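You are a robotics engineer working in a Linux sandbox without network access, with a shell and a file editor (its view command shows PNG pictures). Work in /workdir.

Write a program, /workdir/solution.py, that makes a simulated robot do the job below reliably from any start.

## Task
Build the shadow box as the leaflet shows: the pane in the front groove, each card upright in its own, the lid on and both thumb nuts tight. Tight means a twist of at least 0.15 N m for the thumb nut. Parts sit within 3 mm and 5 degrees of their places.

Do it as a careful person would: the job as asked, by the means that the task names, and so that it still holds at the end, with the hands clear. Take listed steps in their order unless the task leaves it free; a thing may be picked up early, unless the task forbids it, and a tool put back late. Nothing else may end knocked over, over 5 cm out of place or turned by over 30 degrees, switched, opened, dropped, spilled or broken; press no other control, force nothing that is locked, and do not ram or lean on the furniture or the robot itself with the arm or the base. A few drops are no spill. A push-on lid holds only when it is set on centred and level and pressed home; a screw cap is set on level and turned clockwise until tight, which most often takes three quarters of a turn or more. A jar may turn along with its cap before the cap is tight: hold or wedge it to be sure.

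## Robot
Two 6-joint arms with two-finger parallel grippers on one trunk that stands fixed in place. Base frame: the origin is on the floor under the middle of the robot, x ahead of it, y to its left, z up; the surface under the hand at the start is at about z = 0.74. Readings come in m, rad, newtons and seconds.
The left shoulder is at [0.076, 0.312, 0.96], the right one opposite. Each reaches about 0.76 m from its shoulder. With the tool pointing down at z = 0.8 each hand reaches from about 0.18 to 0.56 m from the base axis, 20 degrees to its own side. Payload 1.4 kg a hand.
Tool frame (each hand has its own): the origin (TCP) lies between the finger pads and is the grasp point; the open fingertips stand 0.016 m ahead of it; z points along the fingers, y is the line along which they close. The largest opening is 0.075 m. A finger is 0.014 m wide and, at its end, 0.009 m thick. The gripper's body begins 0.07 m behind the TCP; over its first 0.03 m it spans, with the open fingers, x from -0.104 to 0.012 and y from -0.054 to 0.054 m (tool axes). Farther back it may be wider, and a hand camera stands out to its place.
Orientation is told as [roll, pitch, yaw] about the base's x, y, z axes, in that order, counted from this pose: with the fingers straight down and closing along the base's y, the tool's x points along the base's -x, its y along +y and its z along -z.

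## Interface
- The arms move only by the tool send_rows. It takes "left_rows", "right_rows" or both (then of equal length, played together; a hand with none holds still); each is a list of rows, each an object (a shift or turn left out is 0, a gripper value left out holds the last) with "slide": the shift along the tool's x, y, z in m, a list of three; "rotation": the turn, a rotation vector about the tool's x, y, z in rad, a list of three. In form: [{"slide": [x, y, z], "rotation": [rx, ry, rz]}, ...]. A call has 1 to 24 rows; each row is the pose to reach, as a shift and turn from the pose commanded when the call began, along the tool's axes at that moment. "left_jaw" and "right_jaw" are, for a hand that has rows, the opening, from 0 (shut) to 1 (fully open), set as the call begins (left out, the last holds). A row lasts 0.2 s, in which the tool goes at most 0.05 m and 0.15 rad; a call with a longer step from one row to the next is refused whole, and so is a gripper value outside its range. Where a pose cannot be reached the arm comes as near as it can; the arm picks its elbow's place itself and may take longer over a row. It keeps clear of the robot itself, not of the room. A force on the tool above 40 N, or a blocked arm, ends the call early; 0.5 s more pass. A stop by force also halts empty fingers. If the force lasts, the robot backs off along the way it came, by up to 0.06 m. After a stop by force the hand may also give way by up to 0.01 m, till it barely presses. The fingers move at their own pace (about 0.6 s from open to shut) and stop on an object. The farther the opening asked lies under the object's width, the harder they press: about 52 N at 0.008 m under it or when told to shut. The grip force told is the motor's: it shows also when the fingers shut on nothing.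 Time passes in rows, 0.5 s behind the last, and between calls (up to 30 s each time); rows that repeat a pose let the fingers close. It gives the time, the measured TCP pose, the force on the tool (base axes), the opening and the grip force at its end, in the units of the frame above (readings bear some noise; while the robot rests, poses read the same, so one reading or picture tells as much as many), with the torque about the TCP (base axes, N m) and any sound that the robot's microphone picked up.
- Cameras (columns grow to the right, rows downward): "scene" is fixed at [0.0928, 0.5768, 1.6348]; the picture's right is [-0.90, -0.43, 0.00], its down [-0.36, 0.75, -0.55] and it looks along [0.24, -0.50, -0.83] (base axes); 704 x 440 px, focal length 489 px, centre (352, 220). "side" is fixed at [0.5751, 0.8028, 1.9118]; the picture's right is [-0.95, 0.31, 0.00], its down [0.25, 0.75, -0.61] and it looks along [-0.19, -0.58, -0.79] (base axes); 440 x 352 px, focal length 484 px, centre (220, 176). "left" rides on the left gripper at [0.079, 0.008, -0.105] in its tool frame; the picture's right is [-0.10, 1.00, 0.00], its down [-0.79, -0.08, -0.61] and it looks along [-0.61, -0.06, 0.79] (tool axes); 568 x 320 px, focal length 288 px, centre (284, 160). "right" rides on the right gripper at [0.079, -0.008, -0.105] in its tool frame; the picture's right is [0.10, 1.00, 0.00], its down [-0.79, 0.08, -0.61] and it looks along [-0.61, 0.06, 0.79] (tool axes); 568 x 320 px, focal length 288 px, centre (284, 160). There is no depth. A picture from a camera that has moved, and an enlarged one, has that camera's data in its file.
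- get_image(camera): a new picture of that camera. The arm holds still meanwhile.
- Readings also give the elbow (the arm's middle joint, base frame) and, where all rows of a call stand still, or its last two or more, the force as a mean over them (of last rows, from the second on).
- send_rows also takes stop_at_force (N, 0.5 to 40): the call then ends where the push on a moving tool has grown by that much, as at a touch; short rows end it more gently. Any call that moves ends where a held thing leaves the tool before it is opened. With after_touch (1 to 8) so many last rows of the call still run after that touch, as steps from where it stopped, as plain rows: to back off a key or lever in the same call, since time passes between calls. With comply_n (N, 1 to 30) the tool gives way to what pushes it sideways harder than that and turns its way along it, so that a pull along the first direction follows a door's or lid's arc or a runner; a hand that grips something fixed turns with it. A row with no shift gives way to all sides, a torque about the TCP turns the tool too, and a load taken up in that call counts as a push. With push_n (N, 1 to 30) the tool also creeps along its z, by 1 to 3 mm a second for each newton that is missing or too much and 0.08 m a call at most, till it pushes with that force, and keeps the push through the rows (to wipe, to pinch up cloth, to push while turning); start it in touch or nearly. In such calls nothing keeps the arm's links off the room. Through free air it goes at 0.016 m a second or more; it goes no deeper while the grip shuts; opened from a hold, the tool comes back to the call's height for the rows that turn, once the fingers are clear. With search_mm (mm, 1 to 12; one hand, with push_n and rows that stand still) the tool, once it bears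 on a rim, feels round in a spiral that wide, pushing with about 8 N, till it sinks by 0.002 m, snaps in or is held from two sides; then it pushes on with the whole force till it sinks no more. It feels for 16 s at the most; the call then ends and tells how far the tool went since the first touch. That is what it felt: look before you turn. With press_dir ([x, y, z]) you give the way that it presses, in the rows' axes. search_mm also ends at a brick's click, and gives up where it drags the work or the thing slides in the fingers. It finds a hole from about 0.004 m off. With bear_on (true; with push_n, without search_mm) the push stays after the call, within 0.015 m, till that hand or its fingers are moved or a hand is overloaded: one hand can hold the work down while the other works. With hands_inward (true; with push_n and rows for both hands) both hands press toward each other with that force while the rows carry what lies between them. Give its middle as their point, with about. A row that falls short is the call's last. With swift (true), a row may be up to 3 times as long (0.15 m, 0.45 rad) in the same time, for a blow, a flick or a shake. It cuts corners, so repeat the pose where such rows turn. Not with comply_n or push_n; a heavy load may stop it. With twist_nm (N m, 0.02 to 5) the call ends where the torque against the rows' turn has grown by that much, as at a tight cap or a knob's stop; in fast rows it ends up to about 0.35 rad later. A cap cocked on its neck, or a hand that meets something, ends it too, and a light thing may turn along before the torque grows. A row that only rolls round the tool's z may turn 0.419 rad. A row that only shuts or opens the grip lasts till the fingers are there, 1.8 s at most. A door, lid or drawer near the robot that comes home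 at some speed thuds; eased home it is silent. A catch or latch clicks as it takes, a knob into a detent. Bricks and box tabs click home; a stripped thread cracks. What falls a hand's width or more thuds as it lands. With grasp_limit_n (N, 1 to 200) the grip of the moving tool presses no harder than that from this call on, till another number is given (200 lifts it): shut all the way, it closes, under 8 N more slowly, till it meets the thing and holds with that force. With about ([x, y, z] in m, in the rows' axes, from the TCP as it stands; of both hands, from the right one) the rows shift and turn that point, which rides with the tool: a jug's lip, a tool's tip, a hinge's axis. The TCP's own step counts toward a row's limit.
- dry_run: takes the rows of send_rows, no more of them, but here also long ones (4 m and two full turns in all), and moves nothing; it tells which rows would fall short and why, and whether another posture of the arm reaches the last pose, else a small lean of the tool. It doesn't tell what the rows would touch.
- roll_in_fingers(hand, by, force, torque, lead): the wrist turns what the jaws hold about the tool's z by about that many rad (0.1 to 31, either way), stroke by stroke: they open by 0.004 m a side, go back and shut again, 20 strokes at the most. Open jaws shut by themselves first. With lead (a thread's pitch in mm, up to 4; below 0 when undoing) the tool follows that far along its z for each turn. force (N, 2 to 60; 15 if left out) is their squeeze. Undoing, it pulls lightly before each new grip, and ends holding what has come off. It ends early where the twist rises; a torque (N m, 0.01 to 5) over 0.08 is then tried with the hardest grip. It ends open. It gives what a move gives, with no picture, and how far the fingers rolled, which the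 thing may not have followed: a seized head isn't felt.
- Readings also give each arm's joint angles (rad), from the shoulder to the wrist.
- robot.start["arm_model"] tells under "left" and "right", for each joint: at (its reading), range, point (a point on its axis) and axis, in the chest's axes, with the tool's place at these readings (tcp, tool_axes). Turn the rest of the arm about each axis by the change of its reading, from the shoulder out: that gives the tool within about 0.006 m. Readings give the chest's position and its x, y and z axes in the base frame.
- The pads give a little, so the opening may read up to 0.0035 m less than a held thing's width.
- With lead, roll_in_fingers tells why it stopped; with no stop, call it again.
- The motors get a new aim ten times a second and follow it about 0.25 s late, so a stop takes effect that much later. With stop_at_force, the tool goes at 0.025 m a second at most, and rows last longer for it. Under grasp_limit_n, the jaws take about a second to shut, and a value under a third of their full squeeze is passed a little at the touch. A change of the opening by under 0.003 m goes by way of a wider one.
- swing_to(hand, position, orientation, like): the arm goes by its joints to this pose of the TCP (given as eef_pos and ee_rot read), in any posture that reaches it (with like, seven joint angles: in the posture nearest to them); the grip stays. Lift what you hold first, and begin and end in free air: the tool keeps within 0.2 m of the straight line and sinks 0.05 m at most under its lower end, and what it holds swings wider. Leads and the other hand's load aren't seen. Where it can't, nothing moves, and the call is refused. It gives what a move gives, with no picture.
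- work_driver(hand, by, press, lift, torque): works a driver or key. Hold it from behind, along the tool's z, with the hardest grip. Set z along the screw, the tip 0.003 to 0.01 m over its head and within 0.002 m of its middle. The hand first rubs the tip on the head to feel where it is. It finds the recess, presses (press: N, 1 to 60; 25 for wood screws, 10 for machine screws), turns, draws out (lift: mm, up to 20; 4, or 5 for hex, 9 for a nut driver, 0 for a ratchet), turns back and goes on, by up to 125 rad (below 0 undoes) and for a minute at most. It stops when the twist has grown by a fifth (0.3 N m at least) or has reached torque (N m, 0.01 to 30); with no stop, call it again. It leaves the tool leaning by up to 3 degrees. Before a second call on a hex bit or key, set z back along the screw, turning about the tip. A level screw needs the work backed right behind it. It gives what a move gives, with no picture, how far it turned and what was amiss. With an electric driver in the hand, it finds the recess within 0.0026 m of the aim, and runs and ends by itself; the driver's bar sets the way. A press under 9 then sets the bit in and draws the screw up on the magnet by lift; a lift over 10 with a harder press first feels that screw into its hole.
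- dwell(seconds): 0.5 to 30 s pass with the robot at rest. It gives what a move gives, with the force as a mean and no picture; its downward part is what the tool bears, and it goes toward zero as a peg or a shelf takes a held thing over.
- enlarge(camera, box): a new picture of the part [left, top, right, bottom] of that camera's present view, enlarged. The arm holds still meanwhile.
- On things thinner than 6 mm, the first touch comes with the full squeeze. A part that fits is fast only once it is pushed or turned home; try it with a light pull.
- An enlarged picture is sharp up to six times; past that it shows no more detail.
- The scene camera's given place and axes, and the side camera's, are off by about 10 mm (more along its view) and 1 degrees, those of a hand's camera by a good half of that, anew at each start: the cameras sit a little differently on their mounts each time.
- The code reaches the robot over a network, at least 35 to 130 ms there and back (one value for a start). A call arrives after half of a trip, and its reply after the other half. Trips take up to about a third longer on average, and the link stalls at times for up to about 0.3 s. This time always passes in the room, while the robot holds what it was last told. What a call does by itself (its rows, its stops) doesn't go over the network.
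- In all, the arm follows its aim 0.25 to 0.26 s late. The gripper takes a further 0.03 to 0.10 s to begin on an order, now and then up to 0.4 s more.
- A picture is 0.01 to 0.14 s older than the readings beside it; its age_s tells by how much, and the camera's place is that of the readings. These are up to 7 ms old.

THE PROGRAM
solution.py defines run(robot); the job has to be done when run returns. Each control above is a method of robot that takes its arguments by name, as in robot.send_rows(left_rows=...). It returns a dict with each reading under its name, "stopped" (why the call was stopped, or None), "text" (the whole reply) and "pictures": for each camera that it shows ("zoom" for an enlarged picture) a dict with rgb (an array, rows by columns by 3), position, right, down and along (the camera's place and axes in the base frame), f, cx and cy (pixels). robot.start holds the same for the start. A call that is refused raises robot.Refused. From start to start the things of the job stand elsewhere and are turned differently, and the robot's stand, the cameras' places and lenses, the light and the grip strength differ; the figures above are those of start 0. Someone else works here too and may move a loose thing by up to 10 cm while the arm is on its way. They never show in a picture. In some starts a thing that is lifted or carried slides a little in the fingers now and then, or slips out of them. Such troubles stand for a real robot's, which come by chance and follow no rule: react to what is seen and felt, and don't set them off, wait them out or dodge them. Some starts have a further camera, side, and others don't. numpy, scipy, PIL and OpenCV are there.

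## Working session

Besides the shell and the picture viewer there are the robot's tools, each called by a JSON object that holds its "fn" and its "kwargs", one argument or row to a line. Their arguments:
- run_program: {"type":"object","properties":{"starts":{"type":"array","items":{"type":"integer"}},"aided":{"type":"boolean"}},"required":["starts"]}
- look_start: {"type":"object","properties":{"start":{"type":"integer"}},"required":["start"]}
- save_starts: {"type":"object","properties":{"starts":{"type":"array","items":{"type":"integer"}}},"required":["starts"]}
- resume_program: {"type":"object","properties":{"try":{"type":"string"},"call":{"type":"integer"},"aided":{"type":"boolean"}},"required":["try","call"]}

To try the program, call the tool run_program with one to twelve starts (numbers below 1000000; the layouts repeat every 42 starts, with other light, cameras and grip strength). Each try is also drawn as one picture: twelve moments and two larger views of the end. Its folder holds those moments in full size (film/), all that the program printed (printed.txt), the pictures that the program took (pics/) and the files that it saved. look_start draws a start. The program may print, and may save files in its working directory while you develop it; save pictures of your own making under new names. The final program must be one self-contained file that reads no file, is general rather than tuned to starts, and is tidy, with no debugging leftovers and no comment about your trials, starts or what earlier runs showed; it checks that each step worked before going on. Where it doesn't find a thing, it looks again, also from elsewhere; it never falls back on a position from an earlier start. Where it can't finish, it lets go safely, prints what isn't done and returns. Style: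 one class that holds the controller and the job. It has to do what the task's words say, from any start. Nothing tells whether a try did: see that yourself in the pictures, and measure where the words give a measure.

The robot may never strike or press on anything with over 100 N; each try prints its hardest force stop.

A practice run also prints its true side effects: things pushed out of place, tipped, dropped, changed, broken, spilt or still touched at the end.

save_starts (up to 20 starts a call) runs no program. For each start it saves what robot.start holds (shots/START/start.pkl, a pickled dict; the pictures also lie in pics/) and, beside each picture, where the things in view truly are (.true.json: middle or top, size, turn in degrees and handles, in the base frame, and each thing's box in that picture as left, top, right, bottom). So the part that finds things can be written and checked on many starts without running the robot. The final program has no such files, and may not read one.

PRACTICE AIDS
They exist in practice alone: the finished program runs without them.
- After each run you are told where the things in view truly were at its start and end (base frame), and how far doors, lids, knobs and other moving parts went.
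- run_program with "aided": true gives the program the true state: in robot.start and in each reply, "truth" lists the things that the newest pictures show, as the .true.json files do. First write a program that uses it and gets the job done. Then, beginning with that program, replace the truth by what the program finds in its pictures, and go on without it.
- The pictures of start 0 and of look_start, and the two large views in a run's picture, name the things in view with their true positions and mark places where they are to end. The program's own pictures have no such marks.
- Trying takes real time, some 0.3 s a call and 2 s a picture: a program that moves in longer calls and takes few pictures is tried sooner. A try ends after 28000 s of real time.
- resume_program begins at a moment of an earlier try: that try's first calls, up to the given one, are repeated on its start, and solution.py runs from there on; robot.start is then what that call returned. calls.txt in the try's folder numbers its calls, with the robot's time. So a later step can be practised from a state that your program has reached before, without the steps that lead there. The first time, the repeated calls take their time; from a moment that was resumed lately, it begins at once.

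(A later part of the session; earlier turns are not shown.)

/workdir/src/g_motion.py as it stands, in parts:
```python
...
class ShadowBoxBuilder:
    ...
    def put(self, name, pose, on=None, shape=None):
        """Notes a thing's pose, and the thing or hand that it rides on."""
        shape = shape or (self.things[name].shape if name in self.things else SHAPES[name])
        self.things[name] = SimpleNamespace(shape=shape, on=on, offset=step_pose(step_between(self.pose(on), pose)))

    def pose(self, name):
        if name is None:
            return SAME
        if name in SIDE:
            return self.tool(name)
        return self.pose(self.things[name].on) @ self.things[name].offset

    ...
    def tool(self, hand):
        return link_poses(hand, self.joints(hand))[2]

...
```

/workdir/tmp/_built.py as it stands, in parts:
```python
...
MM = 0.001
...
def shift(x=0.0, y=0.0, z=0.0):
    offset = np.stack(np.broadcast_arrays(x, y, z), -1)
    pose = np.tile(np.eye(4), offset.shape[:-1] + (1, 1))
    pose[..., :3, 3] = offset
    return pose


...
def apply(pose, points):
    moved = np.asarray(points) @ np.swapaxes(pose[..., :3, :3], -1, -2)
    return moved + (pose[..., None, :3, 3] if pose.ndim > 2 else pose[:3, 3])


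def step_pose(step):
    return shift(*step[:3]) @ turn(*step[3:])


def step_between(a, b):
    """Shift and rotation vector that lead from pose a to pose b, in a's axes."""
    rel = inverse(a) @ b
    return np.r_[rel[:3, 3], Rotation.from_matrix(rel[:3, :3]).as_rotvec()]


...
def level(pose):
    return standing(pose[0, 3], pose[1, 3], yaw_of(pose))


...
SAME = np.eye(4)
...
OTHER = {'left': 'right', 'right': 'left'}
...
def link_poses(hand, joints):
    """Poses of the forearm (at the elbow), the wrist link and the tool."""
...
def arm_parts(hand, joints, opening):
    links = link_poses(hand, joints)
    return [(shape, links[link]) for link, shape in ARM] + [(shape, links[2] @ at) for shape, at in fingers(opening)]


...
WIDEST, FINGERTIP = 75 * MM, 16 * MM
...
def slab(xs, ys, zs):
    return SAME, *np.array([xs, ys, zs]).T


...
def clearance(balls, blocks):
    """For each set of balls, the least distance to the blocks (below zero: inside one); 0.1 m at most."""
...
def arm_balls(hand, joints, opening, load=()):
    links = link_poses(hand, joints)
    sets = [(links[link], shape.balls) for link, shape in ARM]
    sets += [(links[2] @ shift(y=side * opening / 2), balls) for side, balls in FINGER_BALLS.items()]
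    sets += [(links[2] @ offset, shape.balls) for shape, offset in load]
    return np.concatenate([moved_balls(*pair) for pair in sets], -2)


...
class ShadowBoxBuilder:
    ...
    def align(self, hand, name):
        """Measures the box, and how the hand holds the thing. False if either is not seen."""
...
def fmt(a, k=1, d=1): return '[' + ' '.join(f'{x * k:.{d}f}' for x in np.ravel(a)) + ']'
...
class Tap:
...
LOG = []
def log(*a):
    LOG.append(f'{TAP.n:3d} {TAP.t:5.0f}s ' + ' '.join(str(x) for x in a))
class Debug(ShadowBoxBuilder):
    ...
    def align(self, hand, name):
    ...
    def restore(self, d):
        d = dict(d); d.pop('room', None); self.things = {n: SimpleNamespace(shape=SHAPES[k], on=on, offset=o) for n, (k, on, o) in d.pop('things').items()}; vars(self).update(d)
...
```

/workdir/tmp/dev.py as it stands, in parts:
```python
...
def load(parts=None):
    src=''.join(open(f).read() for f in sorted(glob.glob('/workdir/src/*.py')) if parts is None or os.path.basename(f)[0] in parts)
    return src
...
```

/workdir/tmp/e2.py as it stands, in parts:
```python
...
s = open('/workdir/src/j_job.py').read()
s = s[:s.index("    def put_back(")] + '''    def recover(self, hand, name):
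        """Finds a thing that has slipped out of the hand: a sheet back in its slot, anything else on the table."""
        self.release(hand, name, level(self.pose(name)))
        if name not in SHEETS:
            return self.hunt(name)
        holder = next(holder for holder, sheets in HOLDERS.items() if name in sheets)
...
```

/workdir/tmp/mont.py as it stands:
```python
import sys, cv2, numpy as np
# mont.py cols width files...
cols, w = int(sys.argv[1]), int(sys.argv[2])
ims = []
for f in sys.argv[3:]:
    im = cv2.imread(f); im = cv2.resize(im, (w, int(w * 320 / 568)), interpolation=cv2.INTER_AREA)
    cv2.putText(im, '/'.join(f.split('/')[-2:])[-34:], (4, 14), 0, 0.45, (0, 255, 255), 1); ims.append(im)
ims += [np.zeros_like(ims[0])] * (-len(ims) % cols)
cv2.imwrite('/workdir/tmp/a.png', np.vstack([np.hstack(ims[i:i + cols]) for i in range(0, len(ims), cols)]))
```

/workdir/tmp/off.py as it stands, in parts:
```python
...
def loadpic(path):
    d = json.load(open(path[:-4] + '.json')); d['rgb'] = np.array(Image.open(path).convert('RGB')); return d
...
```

View /workdir/tmp/a.png

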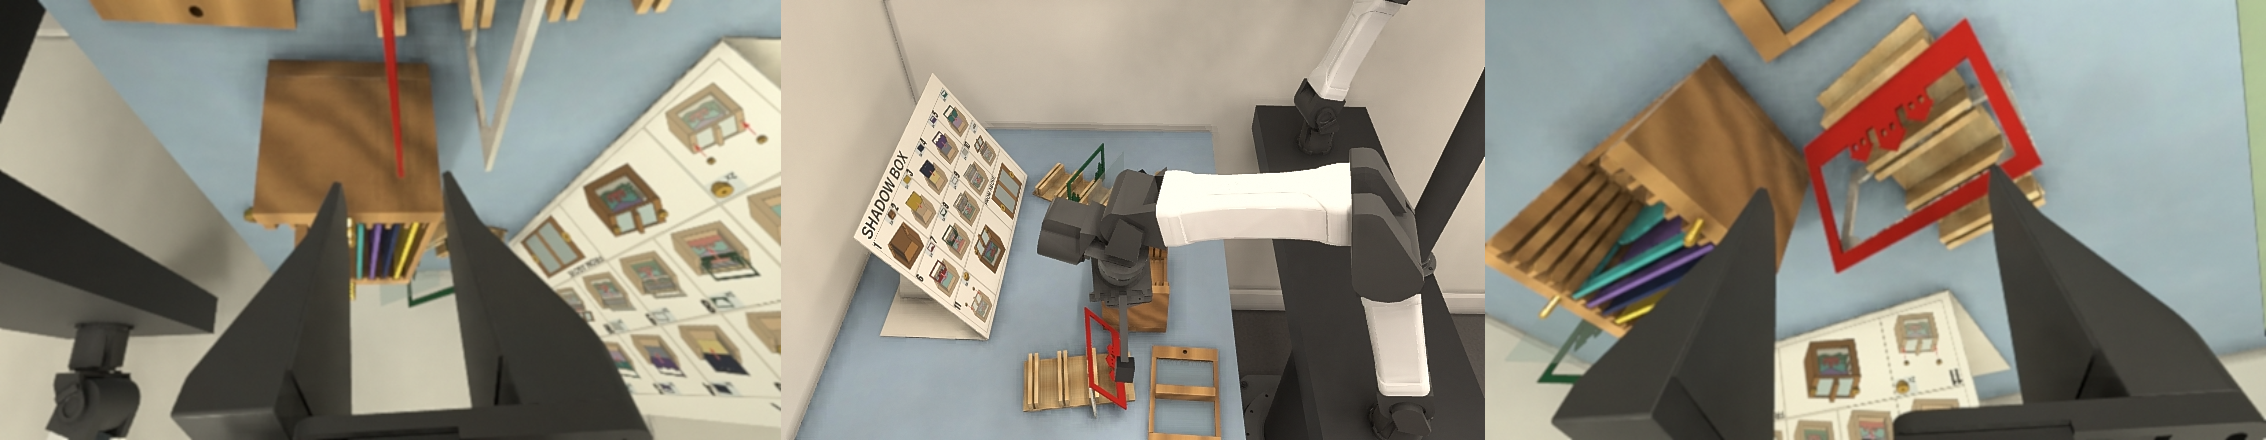

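```bash
cd /workdir && for s in 84 86 88 90 94 96 97 98 99 101; do echo "#### $s"; sed -n '/before backing/,$p' runs/024_start$s/log.txt | grep -E "ALIGN False|HUNT|SEEK|  ! |grasped False|TRAVEL F|INSPECT.*None|==  before (lid|pane|first|second)" | cut -c1-130 | awk '/HUNT box/{print; exit} {print}' | head -22; done
```

```text
#### 84
271   496s ==  before pane real 1254s cpu 200s
274   507s   SEEK pane holder False
274   507s HUNT pane holder
280   517s   SEEK pane holder True
307   567s ==  before lid real 1405s cpu 225s
337   622s ==  before first nut real 1525s cpu 246s
368   701s   ! send_rows | the left tool went since the first touch: [0.0005, 0.0006, -0.0032] head pan, tilt: [0.077, 1.058]
370   701s   ALIGN False [1.1 -4.2 0.2][20.2 3.9 0.6] mid believed [1.5 -6.5 -0.3] true [0.0 0.0 6.0] tilt 0
377   717s   ALIGN False [-3.6 11.7 32.1][3.5 0.7 -0.1] mid believed [-3.5 11.3 32.1] true [-3.6 11.8 27.0] tilt 10
379   724s   SEEK box False
379   724s HUNT box
#### 86
297   539s ==  before pane real 1326s cpu 211s
333   613s ==  before lid real 1495s cpu 240s
364   669s   ALIGN False [-0.4 -0.4 22.6][-0.1 -0.1 0.2] mid believed [-0.4 -0.4 22.9] true [-14.9 -7.3 21.0] tilt 2
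366   676s   SEEK box False
366   676s HUNT box
#### 88
283   476s ==  before pane real 1185s cpu 190s
286   485s   SEEK pane holder False
286   485s HUNT pane holder
292   493s   SEEK pane holder True
330   552s ==  before lid real 1377s cpu 223s
355   608s   ALIGN False [0.4 0.1 20.1][0.0 -0.0 0.1] mid believed [0.4 0.1 20.1] true [-7.0 2.1 23.0] tilt 2
383   650s ==  before first nut real 1595s cpu 270s
406   690s   ALIGN False [-0.0 -0.0 14.2][-0.3 0.1 0.2] mid believed [-0.0 -0.0 14.0] true [-0.5 -0.9 10.0] tilt 4
408   696s   SEEK box False
408   696s HUNT box
#### 90
266   500s ==  before pane real 1221s cpu 212s
269   509s   SEEK pane holder False
269   509s HUNT pane holder
275   519s   SEEK pane holder True
304   582s   ! send_rows | head pan, tilt: [-0.077, 1.054] stopped in row 4 (right hand): the force on the tool changed by as much
306   584s   SEEK box False
306   584s HUNT box
#### 94
259   499s ==  before pane real 1252s cpu 209s
304   579s ==  before lid real 1458s cpu 240s
334   630s ==  before first nut real 1574s cpu 259s
357   675s   ! send_rows | stopped in row 3 (right hand): the force on the tool changed by as much as was asked; the commanded pos
360   697s   ! send_rows | the right tool went since the first touch: [0.0004, -0.0003, 0.0]
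362   697s   ALIGN False [-2.0 -2.1 15.3][-0.0 2.5 0.1] mid believed [-1.7 -2.1 15.1] true [-2.5 0.3 9.0] tilt 1
364   703s   SEEK box False
364   703s HUNT box
#### 96
241   419s ==  before pane real 1121s cpu 194s
270   466s ==  before lid real 1230s cpu 213s
287   508s   ! send_rows | stopped in row 4 (left hand): the force on the tool changed by as much as was asked; the commanded pose
290   509s   SEEK box False
290   509s HUNT box
#### 97
265   478s ==  before pane real 1197s cpu 200s
309   561s ==  before lid real 1424s cpu 242s
340   620s   ALIGN False [0.0 -0.1 20.1][0.1 -0.2 0.1] mid believed [-0.0 -0.1 19.9] true [1.3 1.8 19.0] tilt 0
342   625s   SEEK box False
342   625s HUNT box
#### 98
273   509s ==  before pane real 1280s cpu 226s
309   585s ==  before lid real 1488s cpu 269s
341   646s ==  before first nut real 1609s cpu 293s
462   920s   ! send_rows | stopped in row 18 (right hand): the torque grew by the amount asked; the commanded pose is now the meas
469   935s   ! send_rows | stopped in row 15 (right hand): the torque grew by the amount asked; the commanded pose is now the meas
475   944s ==  before second nut real 2101s cpu 336s
478   951s   ! send_rows | right hand out of reach, approached as far as the arm can: row 1 (row 1: the arm would meet the robot's
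479   952s   ! send_rows | right hand out of reach, approached as far as the arm can: row 1 (row 1: the arm would meet the robot's
480   953s   ! send_rows | right hand out of reach, approached as far as the arm can: row 4 (row 4: the arm would meet the robot's
480   953s   grasped False w 50.3
481   956s   ! send_rows | right hand out of reach, approached as far as the arm can: row 11 (row 11: the arm would meet the robot
483   959s   ! send_rows | right hand out of reach, approached as far as the arm can: row 5 (row 5: the arm would meet the robot's
484   959s   SEEK second nut False
484   959s HUNT second nut
490   966s   SEEK second nut True
491   972s   ! send_rows | right hand out of reach, approached as far as the arm can: row 7 (row 7: the arm would meet the robot's
493   974s   ! send_rows | right hand out of reach, approached as far as the arm can: row 2 (row 2: the arm would meet the robot's
494   975s   ! send_rows | right hand out of reach, approached as far as the arm can: row 1 (row 1: the arm would meet the robot's
495   976s   ! send_rows | right hand out of reach, approached as far as the arm can: row 1 (row 1: the arm would meet the robot's
496   977s   ! send_rows | right hand out of reach, approached as far as the arm can: row 1 (row 1: the arm would meet the robot's
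496   977s   grasped False w 50.1
497   978s   ! send_rows | right hand out of reach, approached as far as the arm can: row 1 (row 1: the arm would meet the robot's
#### 99
187   335s   ! send_rows | stopped in row 9 (left hand): the held thing left the tool; the commanded pose is now the measured one
193   344s   SEEK village holder False
#### 101
270   488s ==  before pane real 1217s cpu 211s
301   554s   ! send_rows | stopped in row 15 (right hand): the force on the tool changed by as much as was asked; the commanded po
305   562s   ! send_rows | stopped in row 14 (right hand): the force on the tool changed by as much as was asked; the commanded po
```

```bash
cd /workdir && grep -E "first nut|second nut" runs/024_start98/log.txt | head -3 | cut -c1-150;  sed -n '/before second nut/,$p' runs/024_start98/log.txt | grep -v "  find" | cut -c1-215 | awk 'NR<=22 || /GRASP|grasped|ALIGN|DONE|TRAVEL/' | head -75
```

```text
 44    64s   find first nut 14 share 0.50 n 334  3.7s
 44    64s   SEEK first nut True
 44    64s   find second nut 14 share 0.39 n 222  4.1s
475   944s ==  before second nut real 2101s cpu 336s
475   944s GRASP second nut right [3 2 19] tilt 13
476   950s     travel r [0.202 -0.311 0.815] left [-0.7 -3.5 2.3] room 0.39 free 13 w 50.3
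478   951s   ! send_rows | right hand out of reach, approached as far as the arm can: row 1 (row 1: the arm would meet the robot's body; short by 0.005 m and 0.0 rad)
478   951s     slide r [-4.3 -3.8 -29.7] left [-1.2 -0.2 26.2][0.1 0.2 0.4] F [-0.2 0.5 0.7] w 50.3
479   952s   ! send_rows | right hand out of reach, approached as far as the arm can: row 1 (row 1: the arm would meet the robot's body; short by 0.012 m and 0.0 rad)
479   952s     slide r [-3.6 -3.0 -49.8] left [-6.7 -0.1 49.5][0.1 0.2 0.3] F [-0.8 0.7 0.5] w 50.3
480   953s   ! send_rows | right hand out of reach, approached as far as the arm can: row 4 (row 4: the arm would meet the robot's body; short by 0.009 m and 0.0 rad)
480   953s     slide r [0.0 0.0 55.0] left [1.6 0.7 -8.3][-0.2 0.1 0.1] F [1.3 0.3 -0.8] w 50.3
480   953s   grasped False w 50.3
480   953s GRASP second nut right [3 -2 19] tilt 13
481   956s   ! send_rows | right hand out of reach, approached as far as the arm can: row 11 (row 11: the arm would meet the robot's body; short by 0.006 m and 0.105 rad)
483   959s   ! send_rows | right hand out of reach, approached as far as the arm can: row 5 (row 5: the arm would meet the robot's body; short by 0.005 m and 0.07 rad)
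483   959s     travel r [0.198 -0.316 0.814] left [-5.6 0.2 -1.4] room 0.31 free 13 w 50.3
484   959s   SEEK second nut False
484   959s HUNT second nut
485   962s     travel l [0.200 0.200 1.000] left [-1.7 2.4 -1.6] room 0.04 free 100 w 75.1
488   965s     travel r [0.200 -0.200 1.000] left [-4.0 1.8 0.4] room -0.00 free 100 w 75.3
490   966s   SEEK second nut True
491   972s   ! send_rows | right hand out of reach, approached as far as the arm can: row 7 (row 7: the arm would meet the robot's body; short by 0.022 m and 0.07 rad)
493   974s   ! send_rows | right hand out of reach, approached as far as the arm can: row 2 (row 2: the arm would meet the robot's body; short by 0.006 m and 0.035 rad)
493   974s     travel r [0.199 -0.315 0.814] left [-4.5 -4.0 -7.4] room 0.31 free 15 w 50.1
496   977s   grasped False w 50.1
496   977s GRASP second nut right [3 1 19] tilt 13
508   991s   grasped True w 22.9
514  1003s   ALIGN True [-1.4 -1.8 44.6][0.6 -1.3 0.5] mid believed [-1.6 -1.8 44.6] true [-1.8 -1.3 44.0] tilt 0
521  1012s   ALIGN True [0.3 -0.1 11.2][-0.5 0.1 0.2] mid believed [0.4 -0.0 11.2] true [-0.6 0.3 11.0] tilt 1
524  1016s   ALIGN False [-0.8 0.5 7.7][-0.0 0.4 0.1] mid believed [-0.7 0.5 7.7] true [0.2 -0.4 6.0] tilt 0
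531  1028s   ALIGN False [2.5 3.4 46.8][-0.8 0.8 -1.1] mid believed [2.6 3.5 46.7] true [7.1 1.9 40.0] tilt 2
538  1045s   ALIGN False [2.7 1.8 47.5][-0.9 1.0 -0.9] mid believed [2.8 1.9 47.4] true [7.2 0.5 40.0] tilt 2
545  1058s   ALIGN False [2.2 2.0 46.8][-1.0 0.9 -0.9] mid believed [2.3 2.1 46.8] true [6.4 1.1 40.0] tilt 2
552  1074s   ALIGN False [1.8 0.3 46.7][-0.9 1.0 -0.9] mid believed [2.0 0.4 46.6] true [6.0 -1.1 40.0] tilt 2
559  1088s   ALIGN False [1.7 0.7 47.9][-0.8 0.9 -0.9] mid believed [1.8 0.8 47.8] true [6.0 -1.1 41.0] tilt 2
569  1112s DONE ['backing', 'sky', 'mountain', 'hill', 'village', 'fir', 'snow', 'pane', 'lid', 'first nut']
```

```bash
cd /workdir && sed -n '/before second nut/,$p' runs/024_start98/log.txt | grep "find right\|find box" | cut -c1-120 | head -24; python tmp/mont.py 3 600 runs/024_start98/f5{13,14,23,24,30,31}_right.jpg
```

```text
514  1003s   find box [513] share 0.51 n 326 [-2.6 1.5 -2.4][1.1 -0.7 -0.3] 1.1s
514  1003s   find box [514] share 0.65 n 170 [0.5 0.2 -1.9][0.1 -0.2 -0.1] 0.8s
514  1003s   find right [514, 513] share 0.39 n 48 [1.1 0.3 0.3][-0.2 -2.6 -0.0] 0.2s
514  1003s   find right [514, 513] share 0.27 n 32 [3.7 0.1 0.2][-0.1 -16.7 -0.0] 1.1s
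521  1012s   find box [520] share 0.48 n 298 [-3.1 1.4 -1.0][0.9 -0.4 -0.1] 1.3s
521  1012s   find box [521] share 0.63 n 138 [-1.3 -0.7 -0.3][-0.1 -0.0 -0.1] 0.7s
521  1012s   find right [521, 520] share 0.37 n 46 [-2.0 0.2 2.1][-0.0 -0.5 0.0] 0.2s
521  1012s   find right [521, 520] share 0.08 n 13 [14.8 -0.1 -4.4][0.0 -17.8 -0.0] 0.5s
524  1016s   find box [523] share 0.46 n 261 [-3.3 3.6 -0.3][1.1 -0.4 0.0] 1.4s
524  1016s   find box [524] share 0.53 n 114 [-0.5 -0.1 -0.7][0.1 0.2 0.1] 0.9s
524  1016s   find right [524, 523] share 0.29 n 37 [-0.3 -0.0 1.4][0.1 -4.7 0.0] 0.2s
524  1016s   find right [524, 523] share 0.23 n 32 [3.4 -0.3 -4.6][0.1 4.9 -0.0] 0.5s
526  1022s   find box [526] share 0.45 n 263 [-4.7 5.0 -0.4][0.7 -0.8 -0.9] 0.9s
531  1028s   find box [530] share 0.37 n 199 [-0.3 0.5 0.1][0.2 0.0 0.6] 1.2s
531  1028s   find box [530] share 0.37 n 200 [-0.3 0.5 0.1][0.2 0.0 0.6] 2.8s
531  1028s   find box [531] share 0.46 n 126 [-0.1 -0.1 -5.1][-0.4 0.7 0.7] 1.0s
531  1028s   find right [531, 530] share 0.26 n 37 [0.4 -0.0 -0.2][0.0 -0.8 0.0] 0.2s
531  1028s   find right [531, 530] share 0.21 n 37 [-11.2 0.2 13.1][-0.1 -3.3 0.0] 1.4s
533  1036s   find box [533] share 0.41 n 225 [0.2 0.3 4.4][0.6 -0.7 -0.3] 1.1s
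533  1036s   find box [533] share 0.41 n 225 [0.1 0.3 4.4][0.6 -0.7 -0.2] 2.2s
538  1045s   find box [537] share 0.37 n 203 [0.9 1.6 0.3][0.1 -0.1 0.1] 0.8s
538  1045s   find box [537] share 0.37 n 203 [0.9 1.6 0.3][0.1 -0.1 0.1] 1.8s
538  1045s   find box [538] share 0.45 n 124 [0.4 -0.9 -4.3][-0.5 0.7 0.3] 0.6s
538  1045s   find right [538, 537] share 0.27 n 38 [0.6 -0.0 -0.4][0.0 -0.9 -0.0] 0.1s
```

View /workdir/tmp/a.png

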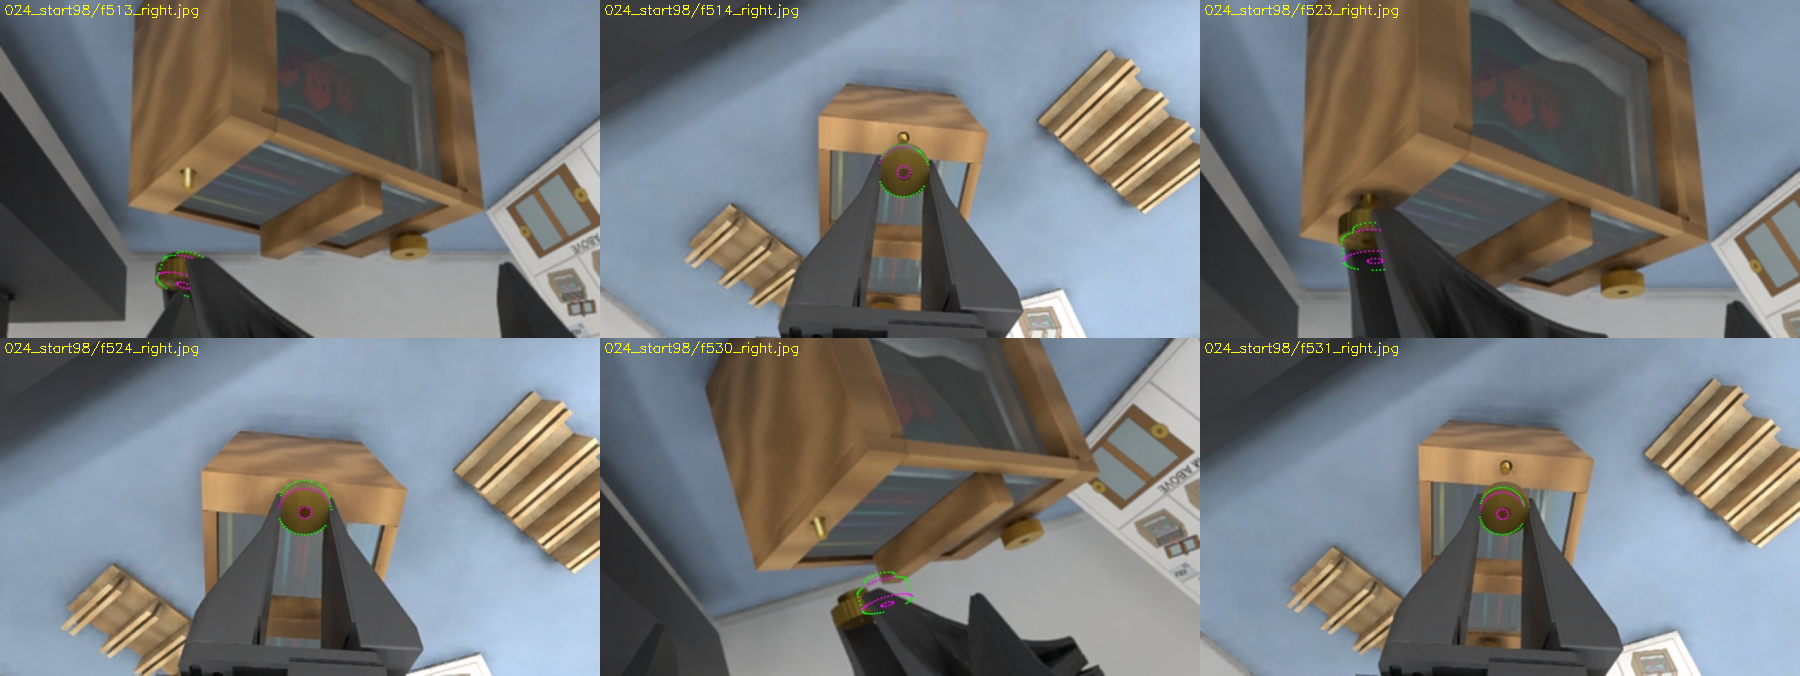

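```bash
cd /workdir && ls runs | sed 's/_start.*//' | sort | uniq -c | tail -12; du -sh runs; df -h . | tail -1; cat tmp/j1.py; for d in runs/02[0-4]_*; do echo -n "$d $(grep -c 'find \(left\|right\)' $d/log.txt) $(sed -n '/before first nut/,$p' $d/log.txt | grep -c ALIGN); "; done
```

```text
      4 013
      1 014
      1 015
      1 016
      1 017
      1 018
      6 019
      1 020
      1 021
      1 022
     12 023
     10 024
2.0G	runs
/dev/vda        252G  3.5G   78G   5% /
exec(open('/workdir/tmp/off.py').read())
class Seq(Replay):
    def go(s, n): s.k = [i for i, c in enumerate(s.calls) if c[0] == n][0] + 1
    def nxt(s, name):
        c = s.calls[s.k]; s.k += 1; assert (c[1] == 'send_rows') == (name == 'send_rows'), (c[:2], name); return c
    def send_rows(s, **kw): return s.nxt('send_rows')[3]
    def get_image(s, **kw):
        c = s.nxt('get_image'); return {**c[3], 'pictures': {'x': loadpic(s.pic_of[c[0]])}}
    enlarge = get_image
CASES = []
class J(Debug):
    def draw(self, *a): pass
    def observe(self, hand, name):
        far, near = self.look(OTHER[hand], self.corners('box', name)), self.look(hand)
        self.case = dict(n=TAP.n, hand=hand, name=name, truth=TAP.truth, now=self.now)
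        self.save('x'); self.case['state'] = STATES[TAP.n]
        if not self.locate('box', [far]): return None
        seen = self.pose('box')
        found = self.find('box', [near], [seen], BETWEEN_HANDS)
        if trusted(found):
            self.put('box', found.pose); far.pose = found.pose @ inverse(seen) @ far.pose
        return [far, near]
    def align(self, hand, name):
        r = super().align(hand, name); CASES.append({**self.case, 'kind': 'align'}); return r
    def inspect(self, hand, name, seat, heights):
        r = super().inspect(hand, name, seat, heights); CASES.append({**self.case, 'kind': 'inspect', 'seat': seat, 'heights': heights}); return r
    def save(self, tag):
        c = vars(self).pop('case', None); super().save(tag); self.case = c
if __name__ == '__main__' and sys.argv[0].endswith('j1.py'):
  for run in sys.argv[1:]:
    r = Seq('/workdir/runs/' + run); TAP = Tap(r); T0 = time.time(); b = J(TAP); CASES.clear()
    for n in sorted(r.states):
        st = r.states[n]
        if n == sorted(r.states)[0] and len(r.states) > 1 and sorted(r.states)[1] == n: continue
        b.restore(pickle.loads(pickle.dumps(st))); b.now = [c[3] for c in r.calls if c[0] <= n and 'left_joint angles' in c[3]][-1]; r.go(n); TAP.n = n
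        name = STEPS[len(b.done)]
        if name in NUTS: continue
        try: (b.insert if name in SHEETS else b.put_lid_on)(name)
        except Exception as e: print(run, n, name, repr(e)[:100])
    pickle.dump(CASES, open(f'/workdir/tmp/cases_{run}.pkl', 'wb')); print(run, len(CASES), flush=True)
runs/020_start0 0 0; runs/021_start12 0 0; runs/022_start11 7 7; runs/023_start42 38 0; runs/023_start44 28 0; runs/023_start46 43 3; runs/023_start47 51 10; runs/023_start48 56 0; runs/023_start49 46 7; runs/023_start51 60 8; runs/023_start52 33 0; runs/023_start54 38 3; runs/023_start55 48 4; runs/023_start56 0 0; runs/023_start57 8 0; runs/024_start101 35 0; runs/024_start84 45 6; runs/024_start86 38 0; runs/024_start88 47 3; runs/024_start90 37 0; runs/024_start94 42 5; runs/024_start96 35 0; runs/024_start97 41 0; runs/024_start98 56 11; runs/024_start99 16 0; 
```

```bash
cd /workdir && cat > tmp/nb.py <<'EOF'
"""nut benchmark: replays every (far, near) pair taken while a nut is held"""
exec(open('/workdir/tmp/off.py').read())
import re
RUNS = sys.argv[1:] or ['022_start11', '023_start46', '023_start47', '023_start49', '023_start51', '023_start54', '023_start55', '024_start84', '024_start88', '024_start94', '024_start98']
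class Pair(Replay):
    def get_image(s, **kw):
        c = s.queue.pop(0); assert c[2]['camera'] == kw['camera']; return {**c[3], 'pictures': {'x': loadpic(s.pic_of[c[0]])}}
    enlarge = get_image
def cases(run):
    global TAP, T0
    r = Pair('/workdir/runs/' + run); TAP = Tap(r); T0 = time.time(); b = Debug(TAP); b.draw = lambda *a: None; b.replay = r
    lines = open(r.run + '/log.txt').read().split('\n'); name = None
    for l in lines:
        m = re.match(r' *(\d+) +\d+s ==  before (\w+ nut)', l)
        if m:
            name = m[2]; b.restore(pickle.loads(pickle.dumps(r.states[int(m[1])]))); b.watched = None
            for k in list(b.things):
                t = b.things[k]; t.offset = step_pose(step_between(SAME, t.offset))
            b.put('box', level(b.pose('box')))
        m = re.match(r' *(\d+) +\d+s GRASP \w+ nut (\w+)', l)
        if m: hand, fresh = m[2], True
        if name and '  travel ' + OTHER[hand][0] in l: b.watched = None
        m = re.match(r' *(\d+) +\d+s +ALIGN', l)
        if m and name:
            n = int(m[1]); r.queue = [c for c in r.shots if c[0] in (n - 1, n)]
            if len(r.queue) < 2: continue
            b.now = [x[3] for x in r.calls if x[0] < n and 'left_joint angles' in x[3]][-1]; TAP.n = n - 2
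            if fresh:
                tips = apply(b.tool(hand), [0, 0, FINGERTIP]); b.put(name, shift(*tips) @ shift(z=-3.5 * MM), hand); fresh = False
            yield b, hand, name, n
if sys.argv[0].endswith('nb.py'):
    errs = []
    for run in RUNS:
        for b, hand, name, n in cases(run):
            LOG.clear(); b.align(hand, name); l = LOG[-1]
            sh = ' '.join(re.search(r'share (\S+) n (\d+)', x).expand(r'\1/\2') for x in LOG if f'find {hand}' in x)
            v = [np.array(x.split(), float) for x in re.findall(r'\[([^\]]*)\]', l)]
            if len(v) < 4: print(run, n, l); continue
            e = v[2] - v[3]; ok = 'True' in l; tilt = float(l.split()[-1])
            if tilt < 5: errs.append([*e, ok])
            print(run[:3], run[9:], n, 'ok ' if ok else 'NO ', 'err', fmt(e), 'h', v[3][2], 'tilt', fmt(v[1][:2], 1, 0), tilt, sh, flush=True)
    errs = np.array(errs); print('rms', np.sqrt((errs[:, :3] ** 2).mean(0)), 'max', abs(errs[:, :3]).max(0), 'ok', errs[:, 3].mean())
EOF
time python tmp/nb.py
```

```text
Traceback (most recent call last):
  File "/workdir/tmp/nb.py", line 34, in <module>
    for b, hand, name, n in cases(run):
                            ~~~~~^^^^^
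  File "/workdir/tmp/nb.py", line 22, in cases
    if name and '  travel ' + OTHER[hand][0] in l: b.watched = None
                                    ^^^^
UnboundLocalError: cannot access local variable 'hand' where it is not associated with a value

real	0m1.428s
user	0m1.449s
sys	0m0.113s
```

```bash
cd /workdir && sed -i "s/split('\\\\n'); name = None/split('\\\\n'); name = None; hand = 'left'/" tmp/nb.py && time python tmp/nb.py
```

```text
022 11 411 ok  err [1.8 0.7 0.3] h 45.0 tilt [-1 -0] 1.0 0.68/75
022 11 418 ok  err [1.7 0.1 0.9] h 9.0 tilt [0 1] 1.0 0.55/60
022 11 421 ok  err [0.8 1.0 0.7] h 9.0 tilt [0 -0] 0.0 0.55/60
022 11 424 ok  err [1.3 1.2 0.4] h 6.0 tilt [0 -1] 0.0 0.61/56
022 11 572 ok  err [-0.5 1.4 0.1] h 44.0 tilt [0 0] 0.0 0.67/98
022 11 579 ok  err [0.1 0.4 0.3] h 11.0 tilt [-0 -1] 1.0 0.62/88
022 11 582 ok  err [-1.1 0.7 0.2] h 6.0 tilt [1 -0] 0.0 0.64/90
023 46 374 ok  err [-0.1 -0.1 0.5] h 43.0 tilt [-1 -1] 1.0 0.69/94
023 46 380 ok  err [0.1 -0.3 0.7] h 12.0 tilt [-0 -0] 0.0 0.55/73
023 46 383 ok  err [0.6 0.2 0.5] h 6.0 tilt [0 -0] 0.0 0.53/70
023 47 370 ok  err [0.3 -0.6 0.8] h 42.0 tilt [0 1] 1.0 0.48/63
023 47 377 ok  err [0.1 -0.6 0.3] h 12.0 tilt [0 -0] 1.0 0.48/62
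023 47 380 ok  err [0.1 -1.0 0.2] h 6.0 tilt [1 -0] 0.0 0.47/61
023 47 494 ok  err [-0.7 -1.9 1.4] h 42.0 tilt [-0 0] 0.0 0.53/62
023 47 500 ok  err [-0.2 -1.4 1.2] h 11.0 tilt [-0 -0] 0.0 0.54/60
023 47 503 ok  err [0.5 -1.1 0.9] h 9.0 tilt [-0 -1] 1.0 0.47/52
023 47 506 ok  err [0.3 -1.7 0.8] h 9.0 tilt [-1 -4] 3.0 0.45/47
023 47 513 ok  err [0.1 -1.7 1.2] h 40.0 tilt [-1 -0] 1.0 0.40/44 0.28/28
023 47 520 ok  err [-0.1 -1.7 0.3] h 12.0 tilt [-1 -0] 0.0 0.42/44
023 47 523 ok  err [0.2 -1.3 0.7] h 6.0 tilt [-0 -1] 0.0 0.46/49
023 49 363 ok  err [0.6 -0.6 0.7] h 42.0 tilt [-1 -0] 1.0 0.57/64
023 49 368 ok  err [0.7 -0.8 0.9] h 11.0 tilt [1 -0] 0.0 0.55/62
023 49 371 ok  err [0.0 -0.8 0.6] h 6.0 tilt [0 -1] 0.0 0.59/64
023 49 486 ok  err [1.0 -0.6 0.6] h 44.0 tilt [-0 -1] 0.0 0.43/57
023 49 493 ok  err [0.4 -0.5 0.8] h 13.0 tilt [-1 -0] 1.0 0.45/56
023 49 497 ok  err [0.8 -0.2 0.7] h 12.0 tilt [-1 0] 2.0 0.45/54
023 49 500 ok  err [0.8 -0.4 0.5] h 6.0 tilt [-1 -1] 0.0 0.45/53
023 51 430 ok  err [-1.1 -1.3 0.6] h 44.0 tilt [-0 -1] 1.0 0.59/85
023 51 437 ok  err [-0.9 -1.2 0.6] h 13.0 tilt [0 0] 0.0 0.57/85
023 51 440 ok  err [-1.4 -1.3 0.3] h 9.0 tilt [0 0] 0.0 0.58/89
023 51 443 ok  err [-1.1 1.2 0.9] h 6.0 tilt [-1 0] 0.0 0.40/54 0.36/45
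023 51 588 ok  err [-1.2 -0.4 0.8] h 40.0 tilt [-1 -1] 2.0 0.59/63
023 51 593 ok  err [-0.7 -0.2 0.9] h 12.0 tilt [-0 0] 1.0 0.53/57
023 51 598 ok  err [-1.0 -0.8 0.3] h 12.0 tilt [1 -1] 0.0 0.56/61
023 51 601 ok  err [-0.8 0.3 0.7] h 6.0 tilt [-0 0] 0.0 0.49/52
023 54 328 ok  err [2.3 0.7 1.4] h 41.0 tilt [-1 -2] 1.0 0.58/71
023 54 335 ok  err [0.9 0.8 0.8] h 12.0 tilt [0 1] 1.0 0.51/60
023 54 338 ok  err [0.9 1.1 0.9] h 6.0 tilt [0 -0] 0.0 0.60/72
023 55 372 ok  err [0.7 0.7 1.6] h 41.0 tilt [-0 -0] 1.0 0.37/25 0.45/31
023 55 377 NO  err [0.0 0.4 1.5] h 10.0 tilt [-1 -1] 2.0 0.27/18 0.30/20
023 55 384 ok  err [0.7 0.5 2.4] h 4.0 tilt [-8 -7] 12.0 0.50/35
023 55 387 ok  err [0.3 0.8 2.1] h 2.0 tilt [-8 -7] 13.0 0.57/40
024 84 351 ok  err [0.7 -0.7 0.9] h 42.0 tilt [1 -0] 1.0 0.31/46 0.42/63
024 84 358 ok  err [0.6 -0.8 0.5] h 12.0 tilt [1 -0] 1.0 0.39/59 0.34/50
024 84 364 ok  err [1.0 -1.1 0.8] h 12.0 tilt [1 -1] 1.0 0.46/70
024 84 367 ok  err [0.3 -0.8 0.5] h 6.0 tilt [-0 -0] 0.0 0.48/74
024 84 370 ok  err [0.2 -1.0 0.6] h 6.0 tilt [0 0] 0.0 0.44/65
024 84 377 NO  err [0.9 2.5 3.9] h 27.0 tilt [11 -12] 10.0 
024 88 395 ok  err [1.2 0.1 -0.7] h 46.0 tilt [-1 -0] 1.0 0.55/70
024 88 402 ok  err [0.9 0.3 -0.9] h 18.0 tilt [-1 2] 1.0 0.52/66
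024 88 406 ok  err [1.1 0.3 -0.2] h 10.0 tilt [-4 -2] 4.0 0.50/63
024 94 346 ok  err [0.1 0.6 -0.6] h 40.0 tilt [0 -0] 0.0 0.63/68
024 94 353 ok  err [0.3 0.1 -0.4] h 15.0 tilt [0 0] 0.0 0.65/70
024 94 356 ok  err [0.0 0.0 -0.6] h 13.0 tilt [1 0] 1.0 0.60/65
024 94 359 ok  err [0.0 0.1 -0.2] h 9.0 tilt [1 -0] 1.0 0.63/68
024 94 362 ok  err [-0.6 -0.1 -0.3] h 9.0 tilt [0 -0] 1.0 0.62/67
024 98 353 ok  err [0.3 -0.8 0.3] h 43.0 tilt [1 1] 1.0 0.56/67
024 98 357 ok  err [0.4 -0.8 0.2] h 12.0 tilt [0 0] 0.0 0.43/51
024 98 360 ok  err [0.2 -1.1 -0.1] h 6.0 tilt [0 0] 0.0 0.47/57
024 98 514 ok  err [0.4 -1.0 0.4] h 44.0 tilt [0 -0] 0.0 0.45/54
024 98 521 ok  err [-0.3 -0.9 0.5] h 11.0 tilt [0 1] 1.0 0.46/58
024 98 524 ok  err [-0.1 -0.6 0.4] h 6.0 tilt [-0 -0] 0.0 0.50/62
024 98 531 ok  err [-0.4 -1.2 0.4] h 40.0 tilt [0 2] 2.0 0.49/68
024 98 538 ok  err [-0.2 -1.3 0.9] h 40.0 tilt [0 2] 2.0 0.53/73
024 98 545 ok  err [-0.6 -1.9 0.6] h 40.0 tilt [0 2] 2.0 0.53/72
024 98 552 ok  err [0.0 -1.8 0.2] h 40.0 tilt [0 2] 2.0 0.53/72
024 98 559 ok  err [0.0 -1.7 0.5] h 41.0 tilt [0 2] 2.0 0.51/70
rms [0.7686 0.9623 0.7135] max [2.3 1.9 1.6] ok 0.984375
real	2m37.664s
user	2m36.588s
sys	0m1.051s
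```

```bash
cd /workdir && cat > tmp/k3.py <<'EOF'
exec(open('/workdir/tmp/off.py').read())
for run in sorted(glob.glob('/workdir/runs/0[12]*')):
    if not os.path.exists(run + '/dump.pkl'): continue
    try: calls = pickle.load(open(run + '/dump.pkl', 'rb'))[1]
    except Exception: continue
    last = None; near = []
    for c in calls:
        if c[1] != 'send_rows' or 'left_joint angles' not in c[3]: continue
        hand = 'left' if 'left_rows' in c[2] else 'right'
        q = np.delete(c[3][hand + '_joint angles'], 2); L = link_poses(hand, q); trunk = [slab((-0.2, 0.16), (-0.43, 0.43), (0, 0.865))]
        parts = arm_parts(hand, q, c[3][hand + '_grip_width'])
        cl = [clearance(np.c_[apply(p, np.vstack(s.solids + [s.points])), np.zeros(len(np.vstack(s.solids + [s.points])))], trunk) * 1e3 for s, p in parts]
        bl = clearance(arm_balls(hand, q, c[3][hand + '_grip_width']), trunk) * 1e3
        hit = "robot's body" in c[3]['text']
        if hit or bl < 14: 
            key = (hit, round(float(bl) / 4))
            if key != last: print(run[14:], c[0], hand[0], 'HIT' if hit else '   ', f'balls {bl:.0f}', fmt(cl, 1, 0), 'tcp', fmt(L[2][:3, 3], 1, 3), 'x', fmt(L[2][:3, 0], 1, 2), 'z', fmt(L[2][:3, 2], 1, 2))
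            last = key
EOF
python tmp/k3.py | tail -60
```

```text
019_start0 302 l     balls -10 [100 79 72 93 -7 84 96] tcp [0.284 0.186 0.790] x [-0.93 0.19 -0.32] z [0.32 -0.01 -0.95]
019_start0 303 l HIT balls -11 [100 77 71 92 -7 84 96] tcp [0.284 0.186 0.785] x [-0.93 0.19 -0.32] z [0.32 -0.01 -0.95]
019_start0 308 l     balls -11 [100 78 71 92 -7 83 95] tcp [0.285 0.187 0.790] x [-0.93 0.19 -0.33] z [0.33 -0.01 -0.94]
019_start0 309 l HIT balls -12 [100 75 70 91 -8 83 95] tcp [0.284 0.187 0.786] x [-0.93 0.19 -0.32] z [0.33 -0.01 -0.94]
019_start0 314 l     balls -8 [100 80 73 95 -5 86 97] tcp [0.286 0.189 0.790] x [-0.93 0.19 -0.32] z [0.33 -0.00 -0.95]
019_start0 315 l HIT balls -10 [100 77 72 93 -8 85 97] tcp [0.286 0.189 0.784] x [-0.93 0.19 -0.32] z [0.33 -0.00 -0.95]
019_start0 320 l     balls -11 [100 78 70 92 -8 83 95] tcp [0.283 0.188 0.789] x [-0.93 0.19 -0.32] z [0.32 -0.01 -0.95]
019_start0 321 l HIT balls -11 [100 77 71 92 -7 84 95] tcp [0.284 0.187 0.786] x [-0.93 0.19 -0.32] z [0.32 -0.01 -0.95]
019_start0 326 l     balls -10 [100 79 71 92 -7 83 95] tcp [0.284 0.186 0.789] x [-0.93 0.19 -0.32] z [0.32 -0.01 -0.95]
019_start0 327 l HIT balls -11 [100 77 71 92 -7 84 96] tcp [0.284 0.186 0.786] x [-0.93 0.19 -0.32] z [0.32 -0.01 -0.95]
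019_start11 342 l     balls 10 [100 98 88 100 0 100 93] tcp [0.281 0.156 0.791] x [-0.98 -0.13 -0.17] z [0.17 0.03 -0.99]
019_start11 343 l     balls -1 [100 86 85 100 -3 100 93] tcp [0.281 0.157 0.767] x [-0.98 -0.13 -0.17] z [0.17 0.03 -0.99]
022_start11 342 l     balls 10 [100 98 88 100 0 100 93] tcp [0.281 0.156 0.791] x [-0.98 -0.13 -0.17] z [0.17 0.03 -0.99]
022_start11 343 l     balls -1 [100 86 85 100 -3 100 93] tcp [0.281 0.157 0.767] x [-0.98 -0.13 -0.17] z [0.17 0.03 -0.99]
022_start11 563 r     balls 8 [100 75 43 71 -5 97 51] tcp [0.247 -0.258 0.763] x [-0.77 -0.64 0.02] z [-0.03 0.01 -1.00]
022_start11 564 r     balls 6 [100 73 41 69 -6 95 50] tcp [0.246 -0.258 0.761] x [-0.77 -0.64 0.02] z [-0.03 0.00 -1.00]
022_start11 565 r     balls 7 [100 74 42 69 -6 88 58] tcp [0.246 -0.259 0.761] x [-0.77 -0.64 0.02] z [-0.03 0.00 -1.00]
023_start42 366 l     balls 7 [100 95 90 100 4 98 100] tcp [0.287 0.186 0.766] x [-0.97 0.19 -0.15] z [0.15 0.01 -0.99]
023_start42 409 l     balls 5 [100 93 87 100 2 96 100] tcp [0.286 0.187 0.767] x [-0.97 0.19 -0.16] z [0.16 0.01 -0.99]
023_start54 292 l     balls 9 [100 94 76 100 7 69 72] tcp [0.239 0.215 0.764] x [-0.98 0.06 0.17] z [-0.17 -0.02 -0.98]
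023_start54 440 r HIT balls 7 [100 89 25 64 60 8 40] tcp [0.193 -0.187 0.822] x [-0.77 0.57 0.28] z [-0.23 0.16 -0.96]
023_start54 448 r HIT balls 14 [100 89 24 65 58 17 50] tcp [0.202 -0.183 0.821] x [-0.76 0.60 0.26] z [-0.19 0.18 -0.97]
023_start54 450 r HIT balls 8 [100 99 37 74 70 9 42] tcp [0.194 -0.187 0.835] x [-0.75 0.60 0.27] z [-0.21 0.17 -0.96]
023_start54 451 r     balls 8 [100 100 65 99 95 9 41] tcp [0.194 -0.186 0.863] x [-0.76 0.60 0.27] z [-0.21 0.17 -0.96]
023_start54 452 r HIT balls 7 [100 86 23 61 58 9 42] tcp [0.194 -0.186 0.821] x [-0.76 0.60 0.26] z [-0.19 0.18 -0.97]
023_start54 455 r     balls 8 [100 100 77 100 100 9 42] tcp [0.194 -0.186 0.875] x [-0.76 0.60 0.26] z [-0.20 0.17 -0.96]
024_start84 312 l     balls 6 [100 94 88 100 3 97 100] tcp [0.287 0.186 0.766] x [-0.97 0.19 -0.16] z [0.16 0.01 -0.99]
024_start96 274 l     balls -10 [100 66 58 76 -12 61 64] tcp [0.237 0.214 0.767] x [-1.00 0.04 -0.06] z [0.05 -0.03 -1.00]
024_start98 476 r     balls 7 [100 90 23 61 56 42 8] tcp [0.194 -0.311 0.817] x [-0.74 -0.62 0.26] z [-0.23 -0.13 -0.96]
024_start98 478 r HIT balls 7 [100 86 19 58 51 41 8] tcp [0.193 -0.311 0.813] x [-0.75 -0.61 0.26] z [-0.23 -0.13 -0.96]
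024_start98 481 r HIT balls 26 [100 96 30 72 51 28 52] tcp [0.209 -0.323 0.818] x [-0.91 0.39 0.14] z [-0.12 0.08 -0.99]
024_start98 483 r HIT balls 7 [100 89 23 61 57 9 42] tcp [0.194 -0.315 0.820] x [-0.77 0.59 0.24] z [-0.19 0.15 -0.97]
024_start98 491 r HIT balls 14 [100 100 39 78 72 16 48] tcp [0.200 -0.307 0.834] x [-0.76 0.59 0.26] z [-0.22 0.15 -0.96]
024_start98 493 r HIT balls 7 [100 95 30 67 64 9 42] tcp [0.194 -0.311 0.826] x [-0.74 0.61 0.27] z [-0.21 0.16 -0.96]
024_start98 505 r     balls 13 [100 100 32 73 58 31 15] tcp [0.193 -0.315 0.820] x [-0.91 -0.31 0.27] z [-0.26 -0.06 -0.96]
024_start98 506 r     balls 9 [100 76 18 53 27 28 11] tcp [0.189 -0.314 0.788] x [-0.91 -0.31 0.27] z [-0.26 -0.06 -0.96]
024_start98 507 r     balls 3 [100 64 18 50 2 28 12] tcp [0.190 -0.314 0.763] x [-0.91 -0.31 0.27] z [-0.26 -0.06 -0.96]
024_start98 565 r     balls 14 [100 84 19 58 38 24 16] tcp [0.190 -0.314 0.800] x [-0.91 -0.32 0.27] z [-0.26 -0.06 -0.96]
024_start98 566 r     balls 4 [100 65 19 51 2 25 17] tcp [0.191 -0.314 0.763] x [-0.91 -0.32 0.27] z [-0.27 -0.06 -0.96]
024_start98 568 r     balls 13 [100 100 34 75 61 31 15] tcp [0.193 -0.316 0.822] x [-0.91 -0.31 0.28] z [-0.27 -0.06 -0.96]
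```

```bash
cd /workdir && cat > tmp/k4.py <<'EOF'
import glob, pickle, numpy as np, os, re
for run in sorted(glob.glob('/workdir/runs/0[12]*')):
    if not os.path.exists(run + '/dump.pkl'): continue
    calls = pickle.load(open(run + '/dump.pkl', 'rb'))[1]
    log = open(run + '/log.txt').read()
    seen = {}; out = []
    for c in calls:
        for t in c[3].get('truth', []) if c[1] != 'send_rows' else []:
            if t['name'] in ('card holder', 'thumb nut', 'frame lid', 'box frame') or 'card' not in t['name'] and 'pane' not in t['name']:
                p = np.array(t['centre']); L = seen.setdefault(t['name'], [])
                if p[2] < 0.77 or t['name'] == 'box frame':
                    if not any(np.linalg.norm(p[:2] - q[:2]) < 0.012 for q in L):
                        L.append(p)
                        if len(L) > (2 if t['name'] in ('card holder', 'thumb nut') else 1): out.append(f"{t['name']}@{c[0]} {min(np.linalg.norm(p[:2]-q[:2]) for q in L[:-1])*1e3:.0f}")
    print(run[14:], len(calls), out, [(m[0], m[1]) for m in re.findall(r' *(\d+) +\d+s SHOVE (\w+)', log)])
EOF
python tmp/k4.py | tail -36
```

```text
014_start19 358 ['card holder@63 30'] []
015_start19 362 ['card holder@63 30'] []
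016_start19 363 ['card holder@63 30'] []
017_start19 425 ['card holder@63 30'] []
018_start19 467 ['card holder@63 30'] []
019_start0 330 ['box frame@61 49'] [('45', 'box')]
019_start1 322 ['box frame@62 154'] [('45', 'box')]
019_start11 400 ['card holder@60 38', 'box frame@79 26', 'box frame@96 26'] [('45', 'village'), ('60', 'box'), ('79', 'box')]
019_start16 200 [] []
019_start3 303 ['box frame@74 110'] [('45', 'village'), ('58', 'box')]
019_start8 318 ['box frame@61 126'] [('45', 'box')]
020_start0 18 [] []
021_start12 2 [] []
022_start11 764 ['card holder@60 38', 'box frame@79 26', 'box frame@96 26'] []
023_start42 412 ['box frame@60 50'] [('45', 'box'), ('60', 'box'), ('76', 'box'), ('92', 'box')]
023_start44 298 ['card holder@60 12', 'box frame@77 18'] [('45', 'pane'), ('60', 'box')]
023_start46 504 ['card holder@58 39', 'card holder@73 33'] [('45', 'village'), ('58', 'pane')]
023_start47 632 ['card holder@61 38', 'box frame@77 79'] [('45', 'village'), ('61', 'box')]
023_start48 416 ['box frame@60 41'] [('45', 'box')]
023_start49 601 ['card holder@57 22', 'box frame@72 42', 'frame lid@321 25', 'frame lid@328 73'] [('45', 'pane'), ('57', 'box')]
023_start51 706 ['box frame@60 19'] [('45', 'box')]
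023_start52 303 ['box frame@60 41'] [('45', 'box')]
023_start54 457 [] [('45', 'box')]
023_start55 399 ['box frame@60 52'] [('45', 'box')]
023_start56 81 [] [('45', 'box')]
023_start57 113 ['box frame@62 148'] [('45', 'box')]
024_start101 309 ['box frame@60 18'] [('45', 'box')]
024_start84 406 ['box frame@62 45'] [('45', 'box')]
024_start86 390 ['card holder@59 14', 'box frame@76 26'] [('45', 'pane'), ('59', 'box')]
024_start88 433 ['card holder@59 38', 'card holder@73 31'] [('45', 'village'), ('59', 'pane')]
024_start90 335 ['box frame@60 22'] [('45', 'box')]
024_start94 390 ['box frame@61 97'] [('45', 'box')]
024_start96 332 [] []
024_start97 373 ['box frame@60 52'] [('45', 'box')]
024_start98 569 ['box frame@61 49'] [('45', 'box')]
024_start99 195 ['box frame@62 38'] [('45', 'box')]
```

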